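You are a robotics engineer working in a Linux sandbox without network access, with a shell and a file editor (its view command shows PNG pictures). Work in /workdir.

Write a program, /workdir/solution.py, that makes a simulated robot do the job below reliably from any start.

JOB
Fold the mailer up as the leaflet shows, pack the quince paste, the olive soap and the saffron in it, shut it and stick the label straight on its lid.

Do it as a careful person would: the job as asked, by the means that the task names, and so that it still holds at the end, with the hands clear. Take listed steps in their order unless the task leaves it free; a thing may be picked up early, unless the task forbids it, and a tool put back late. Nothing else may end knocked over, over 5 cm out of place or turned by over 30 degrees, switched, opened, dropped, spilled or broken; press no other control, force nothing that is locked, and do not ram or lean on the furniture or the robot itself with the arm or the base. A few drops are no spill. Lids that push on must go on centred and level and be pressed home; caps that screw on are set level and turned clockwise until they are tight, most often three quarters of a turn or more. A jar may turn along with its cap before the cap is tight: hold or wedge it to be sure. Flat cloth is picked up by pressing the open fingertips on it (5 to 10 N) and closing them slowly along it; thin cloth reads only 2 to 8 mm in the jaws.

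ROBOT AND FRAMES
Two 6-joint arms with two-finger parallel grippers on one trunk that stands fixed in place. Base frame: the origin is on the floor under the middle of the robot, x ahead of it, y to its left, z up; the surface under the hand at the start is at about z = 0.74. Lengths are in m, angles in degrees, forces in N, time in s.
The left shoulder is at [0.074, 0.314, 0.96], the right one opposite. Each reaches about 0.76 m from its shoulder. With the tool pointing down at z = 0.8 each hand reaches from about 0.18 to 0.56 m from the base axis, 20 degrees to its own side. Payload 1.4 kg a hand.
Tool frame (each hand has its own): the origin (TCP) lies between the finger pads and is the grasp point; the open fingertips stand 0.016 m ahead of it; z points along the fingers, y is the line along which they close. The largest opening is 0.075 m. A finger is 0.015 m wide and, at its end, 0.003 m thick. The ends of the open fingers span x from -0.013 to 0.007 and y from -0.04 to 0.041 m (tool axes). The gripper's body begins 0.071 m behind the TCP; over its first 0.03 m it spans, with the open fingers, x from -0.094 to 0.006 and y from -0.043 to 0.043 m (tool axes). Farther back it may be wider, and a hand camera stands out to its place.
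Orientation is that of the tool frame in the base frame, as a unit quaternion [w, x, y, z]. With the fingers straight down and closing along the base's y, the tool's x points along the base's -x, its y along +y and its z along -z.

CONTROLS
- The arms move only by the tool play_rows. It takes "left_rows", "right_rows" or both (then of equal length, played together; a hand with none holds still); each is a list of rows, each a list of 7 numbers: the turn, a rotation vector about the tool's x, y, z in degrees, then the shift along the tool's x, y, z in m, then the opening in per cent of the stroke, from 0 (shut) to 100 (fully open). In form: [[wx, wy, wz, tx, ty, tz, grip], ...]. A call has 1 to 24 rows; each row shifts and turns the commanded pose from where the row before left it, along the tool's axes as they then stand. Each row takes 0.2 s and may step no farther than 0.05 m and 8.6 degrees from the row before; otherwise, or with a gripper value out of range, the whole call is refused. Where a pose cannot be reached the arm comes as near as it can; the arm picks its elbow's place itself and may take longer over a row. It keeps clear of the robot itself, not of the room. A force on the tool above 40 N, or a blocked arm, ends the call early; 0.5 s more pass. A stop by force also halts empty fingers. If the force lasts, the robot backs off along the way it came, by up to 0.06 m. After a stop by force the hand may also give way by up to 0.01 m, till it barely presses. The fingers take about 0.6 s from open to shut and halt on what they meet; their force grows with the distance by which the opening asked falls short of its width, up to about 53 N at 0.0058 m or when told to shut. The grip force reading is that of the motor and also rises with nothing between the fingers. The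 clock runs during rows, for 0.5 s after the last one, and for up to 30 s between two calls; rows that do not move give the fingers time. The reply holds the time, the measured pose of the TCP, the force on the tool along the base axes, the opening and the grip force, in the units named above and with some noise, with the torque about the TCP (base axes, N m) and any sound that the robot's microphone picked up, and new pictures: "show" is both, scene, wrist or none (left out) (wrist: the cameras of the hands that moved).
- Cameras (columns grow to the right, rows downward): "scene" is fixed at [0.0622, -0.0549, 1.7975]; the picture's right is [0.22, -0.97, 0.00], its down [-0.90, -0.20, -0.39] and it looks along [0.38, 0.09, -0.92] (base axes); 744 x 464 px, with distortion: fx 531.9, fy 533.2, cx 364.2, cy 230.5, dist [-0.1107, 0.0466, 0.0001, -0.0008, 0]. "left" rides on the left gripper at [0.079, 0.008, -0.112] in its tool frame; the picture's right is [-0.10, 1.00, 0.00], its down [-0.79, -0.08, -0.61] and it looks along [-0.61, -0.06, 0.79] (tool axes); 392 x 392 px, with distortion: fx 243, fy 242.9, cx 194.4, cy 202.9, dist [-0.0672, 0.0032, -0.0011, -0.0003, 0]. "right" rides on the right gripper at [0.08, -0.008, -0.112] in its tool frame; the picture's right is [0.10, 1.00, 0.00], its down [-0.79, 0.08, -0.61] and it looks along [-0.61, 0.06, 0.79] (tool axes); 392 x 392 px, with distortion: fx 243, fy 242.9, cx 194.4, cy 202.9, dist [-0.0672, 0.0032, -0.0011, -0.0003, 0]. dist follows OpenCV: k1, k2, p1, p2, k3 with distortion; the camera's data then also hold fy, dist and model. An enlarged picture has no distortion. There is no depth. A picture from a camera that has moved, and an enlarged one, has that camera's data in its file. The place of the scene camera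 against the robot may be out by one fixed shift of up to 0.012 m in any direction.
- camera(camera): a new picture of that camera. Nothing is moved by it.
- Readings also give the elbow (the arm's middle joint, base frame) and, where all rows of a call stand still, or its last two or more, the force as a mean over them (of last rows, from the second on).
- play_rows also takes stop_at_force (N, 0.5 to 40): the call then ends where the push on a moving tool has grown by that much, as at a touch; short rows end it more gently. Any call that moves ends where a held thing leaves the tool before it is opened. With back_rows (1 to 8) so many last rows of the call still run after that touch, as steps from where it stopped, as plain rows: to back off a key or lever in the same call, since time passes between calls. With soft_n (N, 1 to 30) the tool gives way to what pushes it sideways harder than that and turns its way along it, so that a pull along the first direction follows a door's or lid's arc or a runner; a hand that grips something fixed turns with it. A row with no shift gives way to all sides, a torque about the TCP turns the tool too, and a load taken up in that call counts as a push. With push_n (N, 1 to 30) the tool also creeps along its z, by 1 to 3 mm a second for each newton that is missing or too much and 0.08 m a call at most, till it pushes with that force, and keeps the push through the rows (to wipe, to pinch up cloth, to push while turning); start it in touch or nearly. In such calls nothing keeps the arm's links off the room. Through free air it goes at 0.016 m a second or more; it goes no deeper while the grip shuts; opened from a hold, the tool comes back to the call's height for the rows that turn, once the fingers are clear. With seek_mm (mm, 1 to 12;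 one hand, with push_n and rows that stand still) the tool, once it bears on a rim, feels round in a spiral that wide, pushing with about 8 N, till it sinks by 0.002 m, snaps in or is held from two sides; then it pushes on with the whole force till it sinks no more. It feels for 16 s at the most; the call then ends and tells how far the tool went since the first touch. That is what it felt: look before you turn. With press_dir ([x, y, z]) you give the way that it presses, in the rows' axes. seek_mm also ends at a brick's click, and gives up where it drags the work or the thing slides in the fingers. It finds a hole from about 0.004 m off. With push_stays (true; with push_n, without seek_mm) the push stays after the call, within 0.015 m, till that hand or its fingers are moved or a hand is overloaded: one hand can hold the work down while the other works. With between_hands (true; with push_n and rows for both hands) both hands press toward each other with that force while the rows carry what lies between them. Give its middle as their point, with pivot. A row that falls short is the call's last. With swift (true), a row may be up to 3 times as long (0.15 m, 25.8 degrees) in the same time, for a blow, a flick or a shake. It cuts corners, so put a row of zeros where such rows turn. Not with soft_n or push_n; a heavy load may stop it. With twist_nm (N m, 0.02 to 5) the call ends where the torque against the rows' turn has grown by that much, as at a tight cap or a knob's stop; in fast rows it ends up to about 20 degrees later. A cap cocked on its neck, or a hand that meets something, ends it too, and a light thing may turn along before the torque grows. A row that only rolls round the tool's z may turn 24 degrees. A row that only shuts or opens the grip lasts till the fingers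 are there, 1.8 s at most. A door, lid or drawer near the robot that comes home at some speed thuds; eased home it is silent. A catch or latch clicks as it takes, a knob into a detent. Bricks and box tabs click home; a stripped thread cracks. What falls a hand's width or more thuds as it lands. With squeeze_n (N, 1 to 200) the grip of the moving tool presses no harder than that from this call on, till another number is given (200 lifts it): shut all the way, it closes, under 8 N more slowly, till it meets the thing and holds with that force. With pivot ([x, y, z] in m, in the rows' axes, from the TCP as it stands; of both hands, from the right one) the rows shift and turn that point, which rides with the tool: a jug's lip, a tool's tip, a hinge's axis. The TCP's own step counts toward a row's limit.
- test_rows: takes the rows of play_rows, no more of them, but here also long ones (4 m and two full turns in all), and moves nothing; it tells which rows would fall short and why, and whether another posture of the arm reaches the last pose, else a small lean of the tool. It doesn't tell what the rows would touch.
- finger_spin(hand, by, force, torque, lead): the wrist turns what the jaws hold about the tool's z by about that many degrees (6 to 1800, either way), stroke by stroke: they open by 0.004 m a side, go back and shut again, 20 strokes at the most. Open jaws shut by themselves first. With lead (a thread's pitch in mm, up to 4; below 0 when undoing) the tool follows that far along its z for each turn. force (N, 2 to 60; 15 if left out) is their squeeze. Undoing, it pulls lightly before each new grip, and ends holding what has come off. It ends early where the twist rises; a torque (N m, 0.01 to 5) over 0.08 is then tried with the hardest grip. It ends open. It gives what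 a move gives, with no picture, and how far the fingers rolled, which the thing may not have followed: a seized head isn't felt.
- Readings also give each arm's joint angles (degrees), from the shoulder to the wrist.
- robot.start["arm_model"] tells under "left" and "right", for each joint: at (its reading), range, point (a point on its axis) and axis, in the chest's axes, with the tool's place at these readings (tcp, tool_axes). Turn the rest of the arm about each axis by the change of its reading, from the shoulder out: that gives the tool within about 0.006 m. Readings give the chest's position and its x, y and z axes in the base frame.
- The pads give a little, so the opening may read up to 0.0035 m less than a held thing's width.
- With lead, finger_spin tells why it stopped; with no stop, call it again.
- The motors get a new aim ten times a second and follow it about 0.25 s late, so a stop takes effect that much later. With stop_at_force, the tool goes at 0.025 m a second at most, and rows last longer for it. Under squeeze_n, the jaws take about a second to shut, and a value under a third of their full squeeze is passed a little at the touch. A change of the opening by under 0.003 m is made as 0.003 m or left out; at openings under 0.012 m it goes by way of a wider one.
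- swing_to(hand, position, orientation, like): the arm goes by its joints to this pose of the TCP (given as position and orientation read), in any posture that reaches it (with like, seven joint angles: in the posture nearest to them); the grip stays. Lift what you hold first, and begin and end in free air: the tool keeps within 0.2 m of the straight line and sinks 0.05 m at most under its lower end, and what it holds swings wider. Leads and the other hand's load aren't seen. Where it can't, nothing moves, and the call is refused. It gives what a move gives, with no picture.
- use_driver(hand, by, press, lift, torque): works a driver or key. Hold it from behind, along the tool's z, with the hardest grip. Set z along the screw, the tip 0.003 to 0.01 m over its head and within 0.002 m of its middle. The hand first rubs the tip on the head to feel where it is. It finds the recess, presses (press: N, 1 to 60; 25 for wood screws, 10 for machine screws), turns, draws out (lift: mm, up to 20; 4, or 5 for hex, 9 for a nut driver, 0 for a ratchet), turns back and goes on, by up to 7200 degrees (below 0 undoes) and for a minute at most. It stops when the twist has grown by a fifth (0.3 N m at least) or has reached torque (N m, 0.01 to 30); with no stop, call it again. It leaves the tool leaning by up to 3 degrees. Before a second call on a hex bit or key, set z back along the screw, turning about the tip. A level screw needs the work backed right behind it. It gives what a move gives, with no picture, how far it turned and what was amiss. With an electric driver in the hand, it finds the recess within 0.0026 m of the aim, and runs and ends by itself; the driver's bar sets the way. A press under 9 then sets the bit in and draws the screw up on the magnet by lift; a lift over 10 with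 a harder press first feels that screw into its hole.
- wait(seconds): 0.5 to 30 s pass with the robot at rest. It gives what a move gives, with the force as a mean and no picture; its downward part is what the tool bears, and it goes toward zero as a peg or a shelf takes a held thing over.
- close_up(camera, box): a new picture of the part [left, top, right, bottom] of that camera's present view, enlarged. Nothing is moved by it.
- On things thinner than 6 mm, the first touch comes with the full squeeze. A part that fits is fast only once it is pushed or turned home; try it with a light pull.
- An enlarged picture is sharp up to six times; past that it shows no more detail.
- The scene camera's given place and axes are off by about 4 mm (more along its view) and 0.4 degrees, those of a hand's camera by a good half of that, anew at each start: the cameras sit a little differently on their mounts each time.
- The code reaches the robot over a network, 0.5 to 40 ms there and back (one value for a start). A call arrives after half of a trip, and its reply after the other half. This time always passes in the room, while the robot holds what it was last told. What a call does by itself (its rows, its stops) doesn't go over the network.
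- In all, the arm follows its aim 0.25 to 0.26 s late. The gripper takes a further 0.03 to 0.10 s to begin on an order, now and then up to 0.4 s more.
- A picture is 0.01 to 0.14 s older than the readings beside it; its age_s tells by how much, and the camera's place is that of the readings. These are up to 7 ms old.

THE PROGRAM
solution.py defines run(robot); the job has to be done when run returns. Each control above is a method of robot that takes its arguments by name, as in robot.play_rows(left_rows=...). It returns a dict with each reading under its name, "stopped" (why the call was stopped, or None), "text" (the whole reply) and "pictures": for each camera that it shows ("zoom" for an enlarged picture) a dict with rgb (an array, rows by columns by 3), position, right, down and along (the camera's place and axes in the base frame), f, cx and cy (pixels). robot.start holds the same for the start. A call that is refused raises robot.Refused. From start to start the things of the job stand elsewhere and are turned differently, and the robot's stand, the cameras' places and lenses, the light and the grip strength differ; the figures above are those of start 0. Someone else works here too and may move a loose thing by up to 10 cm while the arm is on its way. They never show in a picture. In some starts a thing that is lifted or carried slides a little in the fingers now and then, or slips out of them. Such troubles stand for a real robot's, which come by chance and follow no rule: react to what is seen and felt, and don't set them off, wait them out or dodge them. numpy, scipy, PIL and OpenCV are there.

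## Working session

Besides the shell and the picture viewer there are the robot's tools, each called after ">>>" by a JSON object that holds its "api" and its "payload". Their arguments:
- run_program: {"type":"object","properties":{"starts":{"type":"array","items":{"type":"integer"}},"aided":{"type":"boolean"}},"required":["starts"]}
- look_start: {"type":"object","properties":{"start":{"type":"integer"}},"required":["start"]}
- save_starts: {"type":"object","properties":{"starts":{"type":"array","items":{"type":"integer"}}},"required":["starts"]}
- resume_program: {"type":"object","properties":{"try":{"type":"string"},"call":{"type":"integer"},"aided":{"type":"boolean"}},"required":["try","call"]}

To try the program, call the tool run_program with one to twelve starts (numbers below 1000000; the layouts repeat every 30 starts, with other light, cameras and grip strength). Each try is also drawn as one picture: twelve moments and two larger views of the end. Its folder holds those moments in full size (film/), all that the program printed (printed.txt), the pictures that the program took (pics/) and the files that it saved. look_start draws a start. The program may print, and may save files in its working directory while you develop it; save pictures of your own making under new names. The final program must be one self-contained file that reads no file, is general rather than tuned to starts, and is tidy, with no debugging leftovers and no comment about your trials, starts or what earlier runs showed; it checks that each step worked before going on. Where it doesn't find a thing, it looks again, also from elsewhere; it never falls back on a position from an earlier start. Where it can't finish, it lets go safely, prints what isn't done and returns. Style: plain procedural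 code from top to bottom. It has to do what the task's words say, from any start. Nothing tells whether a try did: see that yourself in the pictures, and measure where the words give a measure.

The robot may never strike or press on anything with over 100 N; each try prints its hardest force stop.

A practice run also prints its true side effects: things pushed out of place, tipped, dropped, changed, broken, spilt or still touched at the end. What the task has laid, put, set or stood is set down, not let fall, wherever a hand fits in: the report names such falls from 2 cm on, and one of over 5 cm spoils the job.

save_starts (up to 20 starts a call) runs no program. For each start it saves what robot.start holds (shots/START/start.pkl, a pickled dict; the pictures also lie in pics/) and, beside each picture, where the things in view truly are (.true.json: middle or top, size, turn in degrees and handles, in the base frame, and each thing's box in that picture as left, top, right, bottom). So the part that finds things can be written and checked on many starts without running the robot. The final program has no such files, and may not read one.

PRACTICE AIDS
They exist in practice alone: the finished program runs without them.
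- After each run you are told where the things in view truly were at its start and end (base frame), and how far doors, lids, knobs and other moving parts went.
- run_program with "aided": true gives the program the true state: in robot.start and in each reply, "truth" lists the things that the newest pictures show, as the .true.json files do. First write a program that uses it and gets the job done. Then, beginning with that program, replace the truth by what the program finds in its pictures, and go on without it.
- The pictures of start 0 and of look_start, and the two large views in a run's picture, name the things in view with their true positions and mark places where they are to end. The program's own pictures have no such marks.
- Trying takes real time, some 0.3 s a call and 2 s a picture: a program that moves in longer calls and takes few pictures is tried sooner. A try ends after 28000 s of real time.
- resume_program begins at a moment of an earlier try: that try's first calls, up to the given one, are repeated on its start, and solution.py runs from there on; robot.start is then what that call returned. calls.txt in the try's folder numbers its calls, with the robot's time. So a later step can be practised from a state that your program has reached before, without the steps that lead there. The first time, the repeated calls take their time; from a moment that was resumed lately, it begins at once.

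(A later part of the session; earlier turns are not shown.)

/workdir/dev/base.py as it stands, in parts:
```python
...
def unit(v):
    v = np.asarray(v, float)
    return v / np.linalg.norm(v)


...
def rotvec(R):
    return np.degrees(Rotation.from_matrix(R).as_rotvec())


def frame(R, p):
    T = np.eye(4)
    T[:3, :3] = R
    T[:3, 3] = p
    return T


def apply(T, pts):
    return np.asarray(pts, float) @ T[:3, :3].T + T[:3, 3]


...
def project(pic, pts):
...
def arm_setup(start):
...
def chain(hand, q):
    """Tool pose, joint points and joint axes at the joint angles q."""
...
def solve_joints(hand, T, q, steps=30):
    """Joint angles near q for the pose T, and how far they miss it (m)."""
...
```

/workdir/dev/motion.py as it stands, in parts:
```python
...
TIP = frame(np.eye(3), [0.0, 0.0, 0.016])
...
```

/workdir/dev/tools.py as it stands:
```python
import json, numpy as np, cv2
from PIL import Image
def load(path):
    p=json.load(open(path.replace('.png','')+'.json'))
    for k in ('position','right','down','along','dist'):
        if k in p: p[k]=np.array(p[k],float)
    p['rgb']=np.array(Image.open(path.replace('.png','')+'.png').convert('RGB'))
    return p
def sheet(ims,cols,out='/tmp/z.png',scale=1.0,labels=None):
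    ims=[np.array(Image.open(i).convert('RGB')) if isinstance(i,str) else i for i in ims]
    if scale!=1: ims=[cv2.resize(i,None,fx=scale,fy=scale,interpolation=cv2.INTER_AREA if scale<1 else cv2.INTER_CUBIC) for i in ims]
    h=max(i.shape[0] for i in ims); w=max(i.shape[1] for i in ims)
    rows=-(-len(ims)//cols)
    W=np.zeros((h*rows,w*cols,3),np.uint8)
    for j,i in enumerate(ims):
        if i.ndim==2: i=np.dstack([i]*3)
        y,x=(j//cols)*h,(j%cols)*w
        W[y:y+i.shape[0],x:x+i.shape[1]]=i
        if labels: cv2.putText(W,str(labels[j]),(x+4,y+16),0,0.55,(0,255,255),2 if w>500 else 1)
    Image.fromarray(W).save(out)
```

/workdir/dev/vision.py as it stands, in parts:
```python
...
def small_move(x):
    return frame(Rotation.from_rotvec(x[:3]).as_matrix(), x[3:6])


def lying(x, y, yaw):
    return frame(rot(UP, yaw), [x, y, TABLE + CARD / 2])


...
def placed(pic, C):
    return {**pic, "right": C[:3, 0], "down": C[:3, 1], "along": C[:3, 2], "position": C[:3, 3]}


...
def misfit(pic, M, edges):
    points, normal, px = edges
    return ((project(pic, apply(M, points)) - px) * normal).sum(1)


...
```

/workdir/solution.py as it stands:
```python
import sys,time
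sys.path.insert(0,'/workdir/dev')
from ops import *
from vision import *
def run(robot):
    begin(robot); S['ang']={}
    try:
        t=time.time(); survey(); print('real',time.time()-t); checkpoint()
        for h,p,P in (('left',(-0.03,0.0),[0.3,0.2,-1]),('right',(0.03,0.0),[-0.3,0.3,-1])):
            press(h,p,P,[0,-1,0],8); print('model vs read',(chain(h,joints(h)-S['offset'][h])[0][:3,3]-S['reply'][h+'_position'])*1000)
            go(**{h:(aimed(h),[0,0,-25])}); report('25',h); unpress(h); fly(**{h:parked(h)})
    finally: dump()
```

View /tmp/z.png

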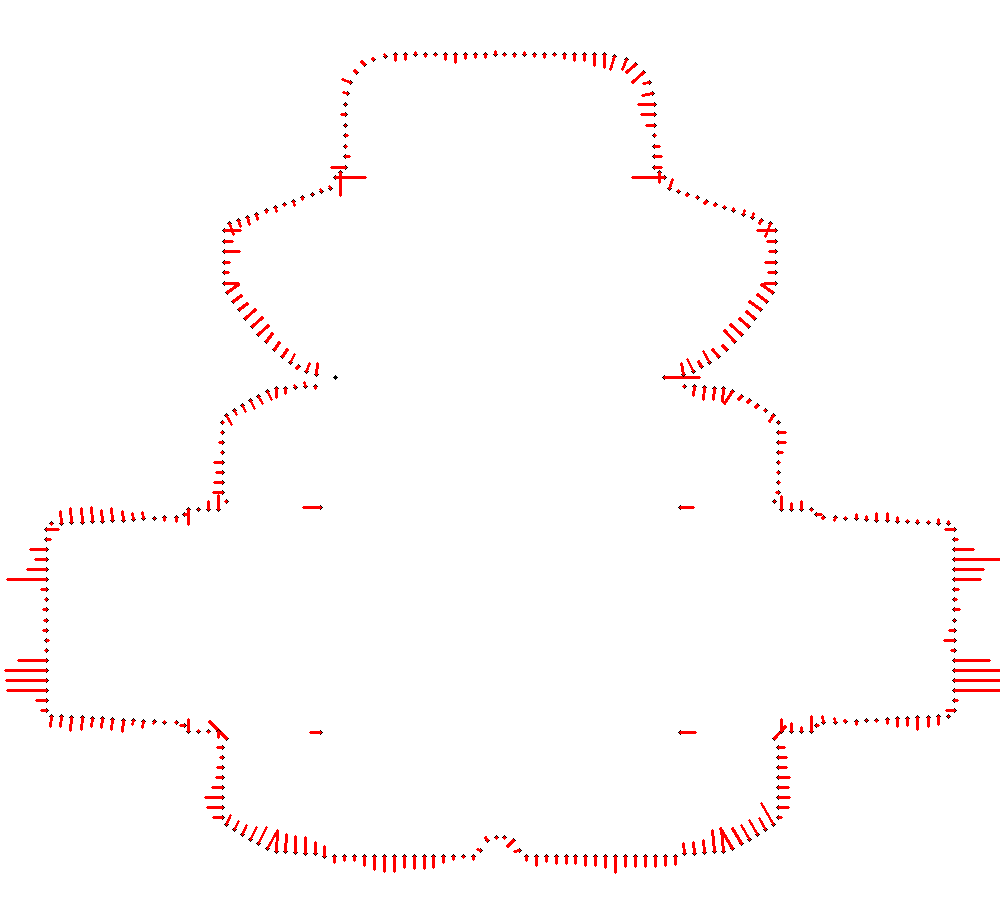

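```bash
cd /workdir && cat > /tmp/f.py <<'EOF'
import sys,pickle; sys.path.insert(0,'/workdir/dev')
from vision import *
np.set_printoptions(precision=2,suppress=True,linewidth=200)
sets=[]
st=pickle.load(open('/workdir/shots/28/start.pkl','rb')); arm_setup(st)
cal=pickle.load(open('/tmp/cal.pkl','rb'))
for h in HANDS: sets.append((h,S['arm'],[(solve_joints(h,d[1],d[3])[0],d[1],d[2]) for d in cal if d[0]==h],(0.433,0.012)))
for run,true in (('022_start16',(0.424,0.078,-98)),('022_start6',(0.375,0.099,-94))):
    S.update(pickle.load(open(f'/workdir/runs/{run}/S25.pkl','rb'))); M=lying(*true)
    for h in HANDS:
        D=[]
        for shot,k,edges in S['sightings']:
            if shot['camera']!=h: continue
            x=least_squares(lambda x: misfit(placed(shot,shot['given']@small_move(x)),M,edges),np.zeros(6),x_scale=0.01,loss='soft_l1').x
            T=chain(h,shot['joints'])[0]
            D.append((shot['joints'],T,shot['given']@small_move(x)@np.linalg.inv(shot['given'])@T))
        sets.append((h,S['arm'],D,true[:2]))
def grav(h,q):
    T,P,A=chain(h,q); ms=[(0,0),(1.3,(P[1]+P[2])/2),(1.0,(P[2]+P[3])/2),(0.4,P[3]),(0.4,P[4]),(0.7,apply(T,[-0.03,0,-0.1]))]
    return np.array([sum(np.cross(c-P[j],[0,0,-9.8*m])@A[j] for m,c in ms[max(j,1):]) for j in range(6)])
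for mode in (0,1,2):
    def res(x,pr=False):
        out=[];pri=[]
        for i,(h,arm,D,c) in enumerate(sets):
            S['arm']=arm; y=x[12+15*i:27+15*i]; c=np.array([*c,0.74]); R=rot(UP,y[12]); B=frame(R,c-R@c+[y[13]/1000,y[14]/1000,0]); o=[]
            for q,T0,Tt in D:
                g=G.setdefault((i,tuple(q)),None)
                if g is None: g=G[(i,tuple(q))]=grav(h,q)
                dq=y[:6]+(x[:6]*g if mode>0 else 0)+(x[6:12]*np.tanh(g/0.1) if mode>1 else 0)
                T=chain(h,q+dq)[0]@frame(Rotation.from_rotvec(np.radians(y[6:9])).as_matrix(),y[9:12]/1000); Tt=B@Tt
                o.append(np.r_[(T[:3,3]-Tt[:3,3])*1000/0.8,rotvec(T[:3,:3]@Tt[:3,:3].T)/0.15])
            out.append(np.ravel(o)); pri.append(np.r_[y[:6]/3,y[6:9]/0.3,y[9:12]/2.5,y[12]/0.3,y[13:15]/0.3])
            if pr: print('  ',h,'off',y[:6],'mount',y[6:12],'rms',np.std(o,0)*[.8,.8,.8,.15,.15,.15])
        return np.r_[np.concatenate(out),np.concatenate(pri),x[:12]/2]
    G={}
    s=least_squares(res,np.zeros(12+15*len(sets))); print(mode,'cost',round(s.cost),'flex',s.x[:6],'play',s.x[6:12]); res(s.x,True)
EOF
python3 /tmp/f.py
```

```text
0 cost 253 flex [0. 0. 0. 0. 0. 0.] play [0. 0. 0. 0. 0. 0.]
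   left off [ 1.58 -0.19  0.67 -1.64  3.58  2.5 ] mount [-0.18 -0.16 -0.03  1.9   0.6  -3.13] rms [0.68 1.11 0.68 0.27 0.12 0.16]
   right off [ 0.75  0.37  0.34 -0.93  2.47 -0.62] mount [-0.2  -0.06 -0.    0.94 -0.2  -3.17] rms [0.82 0.92 0.79 0.21 0.09 0.2 ]
   left off [ 0.7  -0.72  0.95 -1.73  1.26 -0.8 ] mount [-0.35 -0.34  0.02 -1.42 -0.64  1.62] rms [0.35 0.59 0.48 0.09 0.18 0.13]
   right off [-0.68  1.69 -1.45  3.69  1.37  2.6 ] mount [ 0.18 -0.46  0.04 -7.2  -1.37  3.2 ] rms [0.88 1.64 1.87 0.1  0.09 0.15]
   left off [-0.04 -2.    2.81 -4.34 -0.6   3.78] mount [-0.11 -0.23 -0.03  2.88 -1.06 -9.41] rms [0.77 0.47 1.65 0.02 0.17 0.08]
   right off [-0.57  1.31 -1.36  3.16  1.33 -0.44] mount [ 0.08 -0.08 -0.   -5.01 -0.1   5.65] rms [0.58 1.51 1.52 0.11 0.1  0.11]
1 cost 229 flex [0.   0.01 0.07 0.45 0.9  0.58] play [ 0.  0. -0. -0.  0.  0.]
   left off [ 1.59 -0.58  0.44 -1.81  3.57  2.44] mount [-0.2  -0.08 -0.03  2.09  0.57 -1.87] rms [0.63 1.11 0.66 0.17 0.14 0.16]
   right off [ 0.77  0.02  0.08 -1.14  2.49 -0.6 ] mount [-0.18 -0.   -0.    1.17 -0.21 -2.04] rms [0.72 0.98 0.8  0.19 0.12 0.19]
   left off [ 0.67 -0.96  0.52 -1.59  1.18 -0.8 ] mount [-0.33 -0.28  0.02 -1.15 -0.76  2.7 ] rms [0.25 0.58 0.64 0.16 0.11 0.12]
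   right off [-0.71  1.44 -1.9   3.75  1.28  2.59] mount [ 0.17 -0.39  0.04 -6.92 -1.32  4.37] rms [0.81 1.57 1.8  0.12 0.06 0.14]
   left off [-0.07 -2.24  2.4  -4.22 -0.67  3.78] mount [-0.08 -0.17 -0.02  3.13 -1.17 -8.44] rms [0.77 0.47 1.8  0.09 0.09 0.07]
   right off [-0.6   1.07 -1.79  3.21  1.24 -0.45] mount [ 0.06 -0.01 -0.   -4.73 -0.04  6.77] rms [0.55 1.44 1.45 0.05 0.03 0.09]
2 cost 222 flex [ 0.    0.01  0.05  0.26  2.63 -0.06] play [ 0.   -0.14  0.03  0.18 -0.3   0.06]
   left off [ 1.59 -0.39  0.49 -1.89  3.6   2.43] mount [-0.19 -0.07 -0.03  2.17  0.53 -1.93] rms [0.63 1.04 0.64 0.18 0.14 0.16]
   right off [ 0.76  0.21  0.14 -1.23  2.48 -0.61] mount [-0.18 -0.01 -0.    1.12 -0.2  -2.18] rms [0.73 0.93 0.79 0.18 0.11 0.19]
   left off [ 0.68 -0.85  0.55 -1.6   1.18 -0.75] mount [-0.32 -0.25  0.02 -1.   -0.81  2.88] rms [0.27 0.48 0.66 0.15 0.05 0.11]
   right off [-0.7   1.62 -1.83  3.65  1.29  2.6 ] mount [ 0.18 -0.39  0.04 -6.92 -1.34  4.22] rms [0.77 1.55 1.82 0.1  0.07 0.14]
   left off [-0.06 -2.13  2.45 -4.24 -0.65  3.84] mount [-0.07 -0.15 -0.02  3.27 -1.24 -8.28] rms [0.7  0.61 1.79 0.07 0.04 0.06]
   right off [-0.59  1.23 -1.72  3.12  1.25 -0.42] mount [ 0.06 -0.01 -0.   -4.69 -0.03  6.67] rms [0.62 1.39 1.47 0.05 0.03 0.09]
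```

```bash
cd /workdir && python3 - <<'EOF'
s=open('/tmp/f.py').read()
i=s.index("for mode in")
s=s[:i]+'''
C=np.array([0,0.04,0.06,0.45,0.9,0.5])
for i,(h,arm,D,c) in enumerate(sets):
  S['arm']=arm; G=[grav(h,d[0])*C for d in D]; c=np.array([*c,0.74])
  for mode in ('none','shift','tilt','gain','links','second'):
    def res(y):
        R=rot(UP,y[12]); B=frame(R,c-R@c+[y[13]/1000,y[14]/1000,0]); o=[]; z=y[15:]
        for (q,T0,Tt),g in zip(D,G):
            dq=y[:6]+g
            if mode=='gain': dq=dq+z[:6]*(q-[20,30,100,30,90,0])/100
            if mode=='second': dq=dq+z[:6]*np.sin(np.radians(q))+z[6:]*np.cos(np.radians(q))
            T,P,A=chain(h,q+dq); T=T@frame(Rotation.from_rotvec(np.radians(y[6:9])).as_matrix(),y[9:12]/1000); Tt=B@Tt
            if mode=='shift': T[:3,3]+=z[:3]/100
            if mode=='tilt': Rb=Rotation.from_rotvec(np.radians(z[:3])).as_matrix(); T=frame(Rb,P[0]-Rb@P[0])@T
            if mode=='links': T[:3,3]+=(z[0]*unit(P[2]-P[1])+z[1]*unit(P[3]-P[2]))/100
            o.append(np.r_[(T[:3,3]-Tt[:3,3])*1000/0.8,rotvec(T[:3,:3]@Tt[:3,:3].T)/0.15])
        return np.r_[np.ravel(o),y[:6]/3,y[6:9]/0.3,y[9:12]/2.5,y[12]/0.3,y[13:15]/0.3,z]
    s=least_squares(res,np.zeros(27)); print(i,h,mode.ljust(6),'cost',round(s.cost,1),'off',s.x[:6].round(1),'mnt',s.x[9:12].round(1),'z',s.x[15:21].round(2))
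'''
open('/tmp/f2.py','w').write(s)
EOF
python3 /tmp/f2.py
```

```text
0 left none   cost 55.8 off [ 1.6 -0.9  0.5 -1.8  3.6  2.4] mnt [ 2.   0.5 -1.8] z [0. 0. 0. 0. 0. 0.]
0 left shift  cost 51.8 off [ 1.1 -0.6 -0.3 -1.3  3.5  2.4] mnt [ 2.1  0.2 -1.7] z [-0.39 -0.18 -0.12  0.    0.    0.  ]
0 left tilt   cost 51.2 off [ 1.4 -1.1  0.6 -1.8  3.3  2.5] mnt [ 2.   0.7 -1.7] z [ 0.35 -0.1  -0.16  0.    0.    0.  ]
0 left gain   cost 47.8 off [ 1.4 -1.1  0.6 -1.7  3.6  2.4] mnt [ 2.4  0.2 -0.5] z [ 0.89  0.09 -0.26 -0.19 -0.43  0.  ]
0 left links  cost 54.3 off [ 1.6 -0.6 -0.1 -1.5  3.6  2.4] mnt [ 2.   0.2 -2.1] z [-0.13 -0.09  0.    0.    0.    0.  ]
0 left second cost 45.2 off [ 0.9 -1.5  1.4 -2.5  3.9  2.5] mnt [ 2.4  0.2 -0.5] z [ 0.83  0.28 -0.83  0.4  -0.29  0.01]
1 right none   cost 60.0 off [ 0.8 -0.4  0.2 -1.1  2.5 -0.6] mnt [ 1.1 -0.2 -1.6] z [0. 0. 0. 0. 0. 0.]
1 right shift  cost 57.4 off [ 0.5 -0.5 -0.1 -0.6  2.5 -0.6] mnt [ 1.  -0.3 -2.5] z [-0.12  0.15 -0.35  0.    0.    0.  ]
1 right tilt   cost 44.4 off [ 0.6  0.1  0.1 -1.1  1.8 -0.3] mnt [ 1.  -0.8 -1.4] z [-0.31 -0.76  0.07  0.    0.    0.  ]
1 right gain   cost 57.4 off [ 0.7 -0.4  0.2 -1.1  2.5 -0.6] mnt [ 1.3 -0.2 -1.5] z [ 0.32 -0.08  0.12  0.22 -0.34  0.06]
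1 right links  cost 58.9 off [ 0.8 -0.3  0.1 -1.   2.5 -0.6] mnt [ 1.  -0.2 -2. ] z [-0.1   0.03  0.    0.    0.    0.  ]
1 right second cost 56.5 off [ 0.7 -0.5  0.1 -0.6  2.6 -0.8] mnt [ 1.3 -0.3 -1.5] z [ 0.2   0.01  0.1  -0.12 -0.11  0.1 ]
2 left none   cost 10.9 off [ 0.7 -1.1  0.5 -1.6  1.2 -0.8] mnt [-1.2 -0.7  2.8] z [0. 0. 0. 0. 0. 0.]
2 left shift  cost 10.1 off [ 0.3 -1.1  1.2 -2.2  1.2 -0.9] mnt [-0.6 -0.7  2.5] z [ 0.07 -0.25  0.25  0.    0.    0.  ]
2 left tilt   cost 7.1 off [ 0.6 -0.2  0.6 -1.9  1.1 -0.6] mnt [-0.9 -1.1  2.4] z [-0.08 -0.91 -0.07  0.    0.    0.  ]
2 left gain   cost 7.2 off [ 0.7 -1.   0.7 -1.9  1.3 -0.8] mnt [-0.6 -0.8  1.3] z [-0.7  -0.42 -0.48 -0.26  1.05 -0.19]
2 left links  cost 10.1 off [ 0.6 -0.8  0.3 -1.7  1.2 -0.8] mnt [-1.3 -0.8  3.2] z [ 0.03 -0.17  0.    0.    0.    0.  ]
2 left second cost 6.2 off [ 0.6 -0.9  0.3 -2.4  1.  -0.7] mnt [-0.5 -0.8  0.7] z [-0.41 -0.55  0.59  0.05  0.36 -0.17]
3 right none   cost 43.6 off [-0.7  1.2 -1.9  3.8  1.3  2.6] mnt [-7.  -1.3  4.4] z [0. 0. 0. 0. 0. 0.]
3 right shift  cost 18.0 off [-0.3 -1.3  1.1  3.3  1.3  2.5] mnt [-3.6 -0.9 -0.1] z [ 1.45  0.59 -0.66  0.    0.    0.  ]
3 right tilt   cost 33.3 off [-0.7  2.2 -1.8  3.4  0.7  2.9] mnt [-6.5 -0.6  4. ] z [-0.15 -1.13 -0.08  0.    0.    0.  ]
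3 right gain   cost 23.4 off [-0.5  1.6 -2.   3.2  1.5  2.6] mnt [-5.5 -1.2  2. ] z [-1.19 -1.61  1.31  1.08  1.25 -0.19]
3 right links  cost 26.8 off [-0.7 -0.5  0.1  3.5  1.3  2.4] mnt [-6.3 -1.3  6.1] z [0.24 0.76 0.   0.   0.   0.  ]
3 right second cost 18.4 off [-0.4  1.5 -1.9  2.6  0.9  2.5] mnt [-5.2 -1.2  1. ] z [-0.8  -1.09 -0.22  0.92  0.58 -0.25]
4 left none   cost 27.1 off [-0.1 -2.4  2.4 -4.2 -0.7  3.8] mnt [ 3.1 -1.1 -8.4] z [0. 0. 0. 0. 0. 0.]
4 left shift  cost 8.1 off [-0.3 -0.6 -0.  -3.5 -0.7  3.9] mnt [-0.3 -0.8 -1.3] z [-1.31  0.38  0.47  0.    0.    0.  ]
4 left tilt   cost 25.6 off [-0.  -2.1  2.4 -4.2 -0.5  3.7] mnt [ 3.1 -1.  -8.3] z [-0.29 -0.21  0.    0.    0.    0.  ]
4 left gain   cost 18.7 off [-0.1 -2.5  2.8 -3.7 -0.7  3.7] mnt [ 2.6 -1.  -7.3] z [ 0.35  0.98 -1.45 -1.55 -0.06  0.11]
4 left links  cost 15.0 off [-0.2 -1.1  1.4 -4.5 -0.7  3.8] mnt [ 2.8 -1.3 -7.1] z [ 0.02 -0.69  0.    0.    0.    0.  ]
4 left second cost 15.8 off [-0.1 -2.7  2.1 -3.6 -0.6  3.8] mnt [ 2.4 -1.  -6.8] z [ 0.34  0.65  0.95 -1.08 -0.07  0.16]
5 right none   cost 34.1 off [-0.6  0.8 -1.8  3.2  1.2 -0.5] mnt [-4.8 -0.   6.8] z [0. 0. 0. 0. 0. 0.]
5 right shift  cost 8.6 off [ 0.2 -1.4  1.4  2.4  1.2 -0.5] mnt [-1.5  0.4  2.9] z [ 1.68  0.42 -0.39  0.    0.    0.  ]
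5 right tilt   cost 31.1 off [-0.6  1.  -1.7  3.1  0.9 -0.3] mnt [-4.6  0.3  6.7] z [-0.26 -0.39 -0.07  0.    0.    0.  ]
5 right gain   cost 18.5 off [-0.3  1.2 -2.   2.8  1.3 -0.5] mnt [-3.2 -0.   4.6] z [-1.48 -1.29  1.18  0.84  0.69 -0.25]
5 right links  cost 22.2 off [-0.6 -0.5 -0.2  3.   1.2 -0.6] mnt [-4.2 -0.1  8.2] z [0.22 0.62 0.   0.   0.   0.  ]
5 right second cost 15.3 off [-0.4  1.3 -1.7  2.1  1.  -0.6] mnt [-2.9 -0.   3.6] z [-0.97 -0.92 -0.42  0.91  0.28 -0.28]
```

```bash
cd /workdir && cat > /tmp/g.py <<'EOF'
import sys,pickle; sys.path.insert(0,'/workdir/dev')
from vision import *
from tools import *
ims=[]
for run in ('022_start16','022_start6'):
    S.update(pickle.load(open(f'/workdir/runs/{run}/S25.pkl','rb')))
    for shot,k,edges in S['sightings'][1::5]:
        h=shot['camera']; T=chain(h,shot['joints'])[0]@TIP; pic=placed(shot,shot['given'])
        im=cv2.resize(shot['rgb'][130:330],None,fx=2.2,fy=2.2,interpolation=cv2.INTER_CUBIC)
        for s in (1,-1):
            for p in ((0.006,0.0375*s,0),(0.006,0.0405*s,0),(-0.008,0.0375*s,0),(0.006,0.0375*s,-0.03),(0.006,0.0445*s,-0.03),(-0.028,0.0375*s,-0.03)):
                u=(project(pic,apply(T,p))+0.5-[0,130])*2.2-0.5; cv2.circle(im,tuple(np.round(u).astype(int)),2,(0,255,0),-1)
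        ims.append(im)
sheet(ims,2)
EOF
python3 /tmp/g.py
```

```text
(no output)
```

View /tmp/z.png

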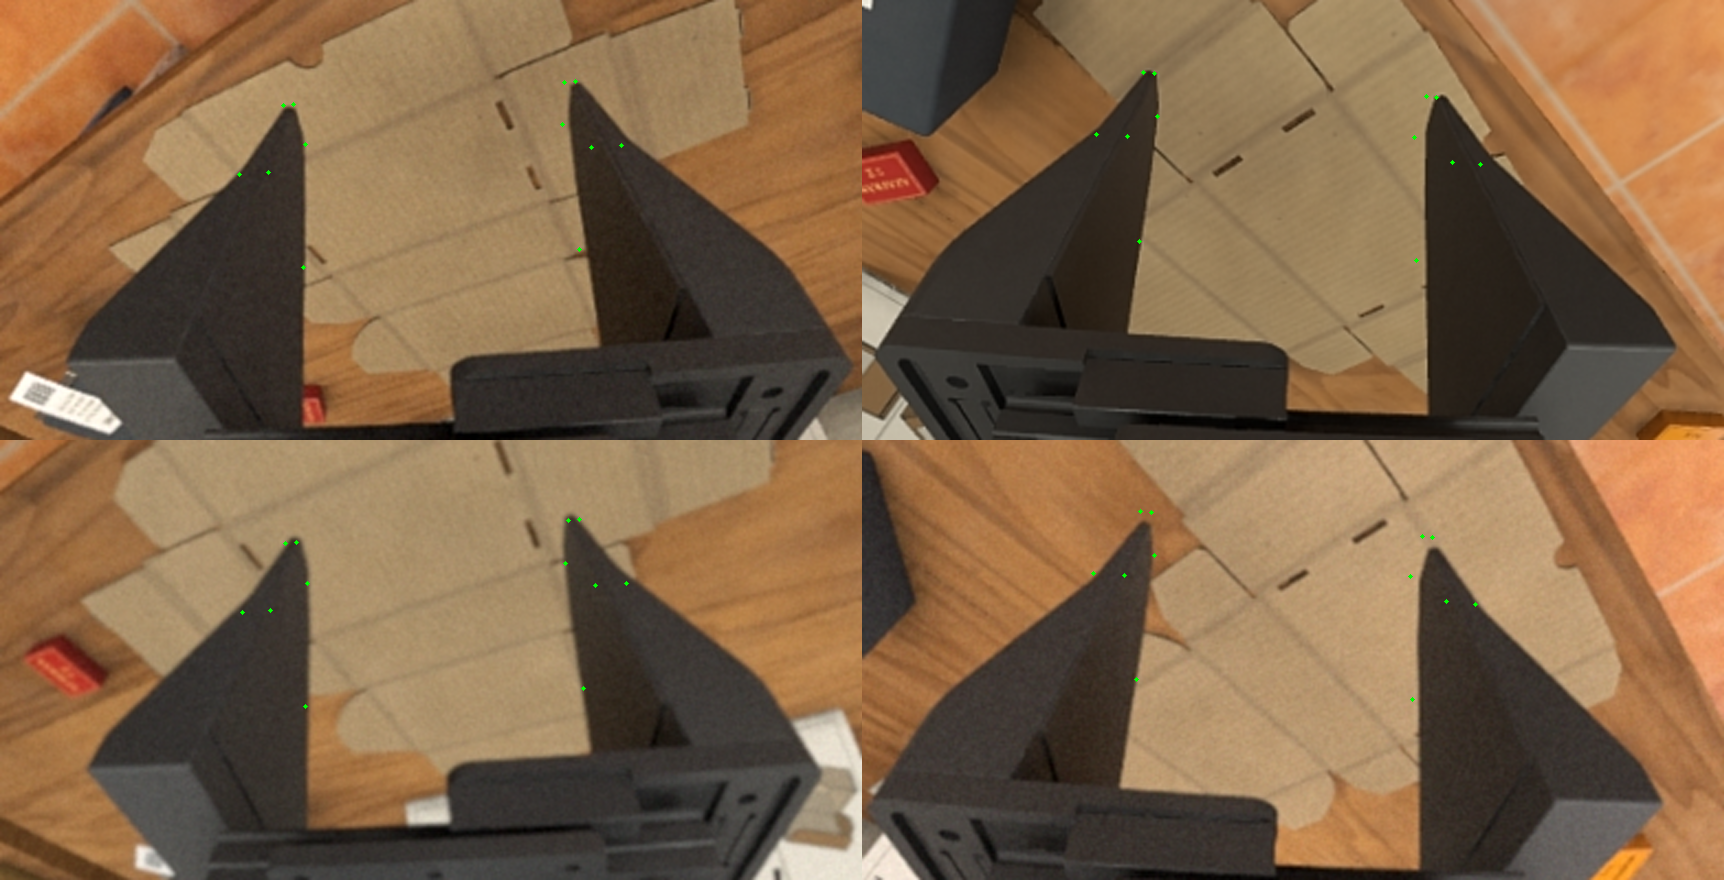

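```bash
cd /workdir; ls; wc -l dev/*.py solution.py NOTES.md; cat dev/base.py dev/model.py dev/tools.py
```

```text
NOTES.md
dev
pics
runs
shots
solution.py
start0
  109 dev/base.py
   26 dev/dry.py
   56 dev/model.py
  324 dev/motion.py
   81 dev/ops.py
   20 dev/tools.py
   96 dev/view.py
  219 dev/vision.py
   12 solution.py
   19 NOTES.md
  962 total
import numpy as np
import cv2
from scipy.spatial.transform import Rotation, Slerp

TABLE = 0.74
HANDS = ("left", "right")
UP = np.array([0.0, 0.0, 1.0])
S = {}


def unit(v):
    v = np.asarray(v, float)
    return v / np.linalg.norm(v)


def rot(axis, deg):
    return Rotation.from_rotvec(unit(axis) * np.radians(deg)).as_matrix()


def rotvec(R):
    return np.degrees(Rotation.from_matrix(R).as_rotvec())


def frame(R, p):
    T = np.eye(4)
    T[:3, :3] = R
    T[:3, 3] = p
    return T


def apply(T, pts):
    return np.asarray(pts, float) @ T[:3, :3].T + T[:3, 3]


def read_pose(reply, hand):
    w, x, y, z = reply[hand + "_orientation"]
    return frame(Rotation.from_quat([x, y, z, w]).as_matrix(), reply[hand + "_position"])


def project(pic, pts):
    d = np.asarray(pts, float) - pic["position"]
    z = np.maximum(d @ pic["along"], 1e-3)
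    x, y = d @ pic["right"] / z, d @ pic["down"] / z
    if "dist" in pic:
        k1, k2, p1, p2, k3 = pic["dist"]
        r2 = np.minimum(x * x + y * y, 2.5)
        k = 1 + r2 * (k1 + r2 * (k2 + r2 * k3))
        x, y = (x * k + 2 * p1 * x * y + p2 * (r2 + 2 * x * x), y * k + p1 * (r2 + 2 * y * y) + 2 * p2 * x * y)
    return np.stack([pic["cx"] + pic["f"] * x, pic["cy"] + pic.get("fy", pic["f"]) * y], -1)


def rays(pic, px):
    px = np.asarray(px, float).reshape(-1, 2)
    K = np.array([[pic["f"], 0, pic["cx"]], [0, pic.get("fy", pic["f"]), pic["cy"]], [0, 0, 1]])
    n = cv2.undistortPoints(px[:, None], K, np.asarray(pic.get("dist", np.zeros(5)), float))[:, 0]
    return n[:, :1] * pic["right"] + n[:, 1:] * pic["down"] + pic["along"]


def on_plane(pic, px, z):
    d = rays(pic, px)
    return pic["position"] + d * ((z - pic["position"][2]) / d[:, 2:])


JOINTS = [0, 1, 3, 4, 5, 6]


def arm_setup(start):
    S["arm"] = {}
    for hand in HANDS:
        m = start["arm_model"][hand]
        chest = np.array(start["chest position"])
        S["arm"][hand] = dict(
            at=np.array(m["at"])[JOINTS], range=np.array(m["range"])[JOINTS],
            point=np.array(m["point"])[JOINTS] + chest, axis=np.array([unit(m["axis"][j]) for j in JOINTS]),
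            tool=frame(Rotation.from_matrix(np.array(m["tool_axes"]).T).as_matrix(), np.array(m["tcp"]) + chest))


def chain(hand, q):
    """Tool pose, joint points and joint axes at the joint angles q."""
    m = S["arm"][hand]
    turns = Rotation.from_rotvec(m["axis"] * np.radians(q - m["at"])[:, None]).as_matrix()
    T, points, axes = np.eye(4), [], []
    for R, p, a in zip(turns, m["point"], m["axis"]):
        points.append(T[:3, :3] @ p + T[:3, 3])
        axes.append(T[:3, :3] @ a)
        T = T @ frame(R, p - R @ p)
    return T @ m["tool"], np.array(points), np.array(axes)


def solve_joints(hand, T, q, steps=30):
    """Joint angles near q for the pose T, and how far they miss it (m)."""
    lo, hi = S["arm"][hand]["range"].T
    q = np.array(q, float)
    for _ in range(steps):
        now, points, axes = chain(hand, q)
        e = np.r_[T[:3, 3] - now[:3, 3], 0.15 * np.radians(rotvec(T[:3, :3] @ now[:3, :3].T))]
        if np.linalg.norm(e) < 1e-4:
            break
        J = np.vstack([np.cross(axes, now[:3, 3] - points).T, 0.15 * axes.T])
        dq = np.degrees(J.T @ np.linalg.solve(J @ J.T + 1e-4 * np.eye(6), e))
        q = np.clip(q + dq * min(1, 25 / np.abs(dq).max()), lo, hi)
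    return q, np.linalg.norm(e)


def tool_axes(point, side):
    """Tool axes with the fingers along `point` and the camera's side towards `side`."""
    z = unit(point)
    x = unit(np.asarray(side, float) - z * (z @ side))
    return np.column_stack([x, np.cross(z, x), z])
from base import *

CARD = 0.003


def mailer_panels():
    """name: (parent, point on the crease, crease axis, outline in the flat blank's frame)."""
    def both(half):
        return half + [(-x, y) for x, y in half[::-1]]
    panels = {
        "base": (None, None, None, both([(.0932, -.054), (.0932, .054)])),
        "front": ("base", (0, -.054), (-1, 0), both([(.004, -.1085), (.009, -.1122), (.0107, -.1183), (.09, -.1183), (.09, -.054)])),
        "back": ("base", (0, .054), (1, 0), both([(.09, .054), (.09, .119)])),
        "lid": ("back", (0, .119), (1, 0), both([(.0824, .119), (.0824, .2237)])),
        "tuck": ("lid", (0, .2237), (1, 0), both([(.0772, .2237), (.0772, .2605), (.074, .2716), (.0658, .2795), (.0547, .2826)])),
    }
    ear = [(.09, .0575), (.135, .0575), (.139, .0614), (.139, .1013), (.1144, .1155), (.09, .117)]
    wing = [(.0824, .1215), (.0946, .1234), (.107, .13), (.119, .141), (.129, .153), (.1377, .1657), (.1377, .1973), (.0824, .2167)]
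    for s, side in ((1, "R"), (-1, "L")):
        for name, parent, x, outline in (
                ("fear", "front", .0897, [(x, -y) for x, y in ear[::-1]]), ("bear", "back", .0897, ear), ("wing", "lid", .082, wing),
                ("outer", "base", .0932, [(.0932, -.054), (.0985, -.0555), (.158, -.0555), (.158, .0555), (.0985, .0555), (.0932, .054)]),
                ("top", "outer" + side, .1582, [(.158, -.0515), (.1652, -.0512), (.1652, .0512), (.158, .0515)]),
                ("inner", "top" + side, .1652, [(.1652, -.0512), (.227, -.048), (.227, .048), (.1652, .0512)])):
            panels[name + side] = (parent, (s * x, 0), (0, -s), [(s * x, y) for x, y in outline[::s]])
    return panels


PANELS = mailer_panels()


def panel_frames(M, angles):
    """Where each panel's flat-blank frame lies when the creases stand at these angles."""
    out = {"base": M}
    for name, (parent, point, axis, _) in PANELS.items():
        if parent:
            R, p = rot([*axis, 0], angles.get(name, 0.0)), np.array([*point, 0.0])
            out[name] = out[parent] @ frame(R, p - R @ p)
    return out


def flat_outline(step=0.005):
    """Points on the cut edge of the flat blank, with their outward normals."""
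    polys = [np.array(p[3]) for p in PANELS.values()]
    slots = [np.array([(.084, .017), (.084, .04), (.0887, .04), (.0887, .017)])[::sx * sy] * (sx, sy) for sx in (1, -1) for sy in (1, -1)]
    pts, normals = [], []
    for poly in polys:
        for a, b in zip(poly, np.roll(poly, -1, 0)):
            n = max(1, round(np.linalg.norm(b - a) / step))
            out = unit([b[1] - a[1], a[0] - b[0]])
            for t in (np.arange(n) + 0.5) / n:
                p = a + t * (b - a)
                if all(cv2.pointPolygonTest(q.astype(np.float32), tuple(p + d * out), False) < 0 for q in polys for d in (0.001, 0.005)):
                    pts.append([*p, CARD / 2])
                    normals.append([*out, 0])
    return np.array(pts), np.array(normals)
import json, numpy as np, cv2
from PIL import Image
def load(path):
    p=json.load(open(path.replace('.png','')+'.json'))
    for k in ('position','right','down','along','dist'):
        if k in p: p[k]=np.array(p[k],float)
    p['rgb']=np.array(Image.open(path.replace('.png','')+'.png').convert('RGB'))
    return p
def sheet(ims,cols,out='/tmp/z.png',scale=1.0,labels=None):
    ims=[np.array(Image.open(i).convert('RGB')) if isinstance(i,str) else i for i in ims]
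    if scale!=1: ims=[cv2.resize(i,None,fx=scale,fy=scale,interpolation=cv2.INTER_AREA if scale<1 else cv2.INTER_CUBIC) for i in ims]
    h=max(i.shape[0] for i in ims); w=max(i.shape[1] for i in ims)
    rows=-(-len(ims)//cols)
    W=np.zeros((h*rows,w*cols,3),np.uint8)
    for j,i in enumerate(ims):
        if i.ndim==2: i=np.dstack([i]*3)
        y,x=(j//cols)*h,(j%cols)*w
        W[y:y+i.shape[0],x:x+i.shape[1]]=i
        if labels: cv2.putText(W,str(labels[j]),(x+4,y+16),0,0.55,(0,255,255),2 if w>500 else 1)
    Image.fromarray(W).save(out)
```

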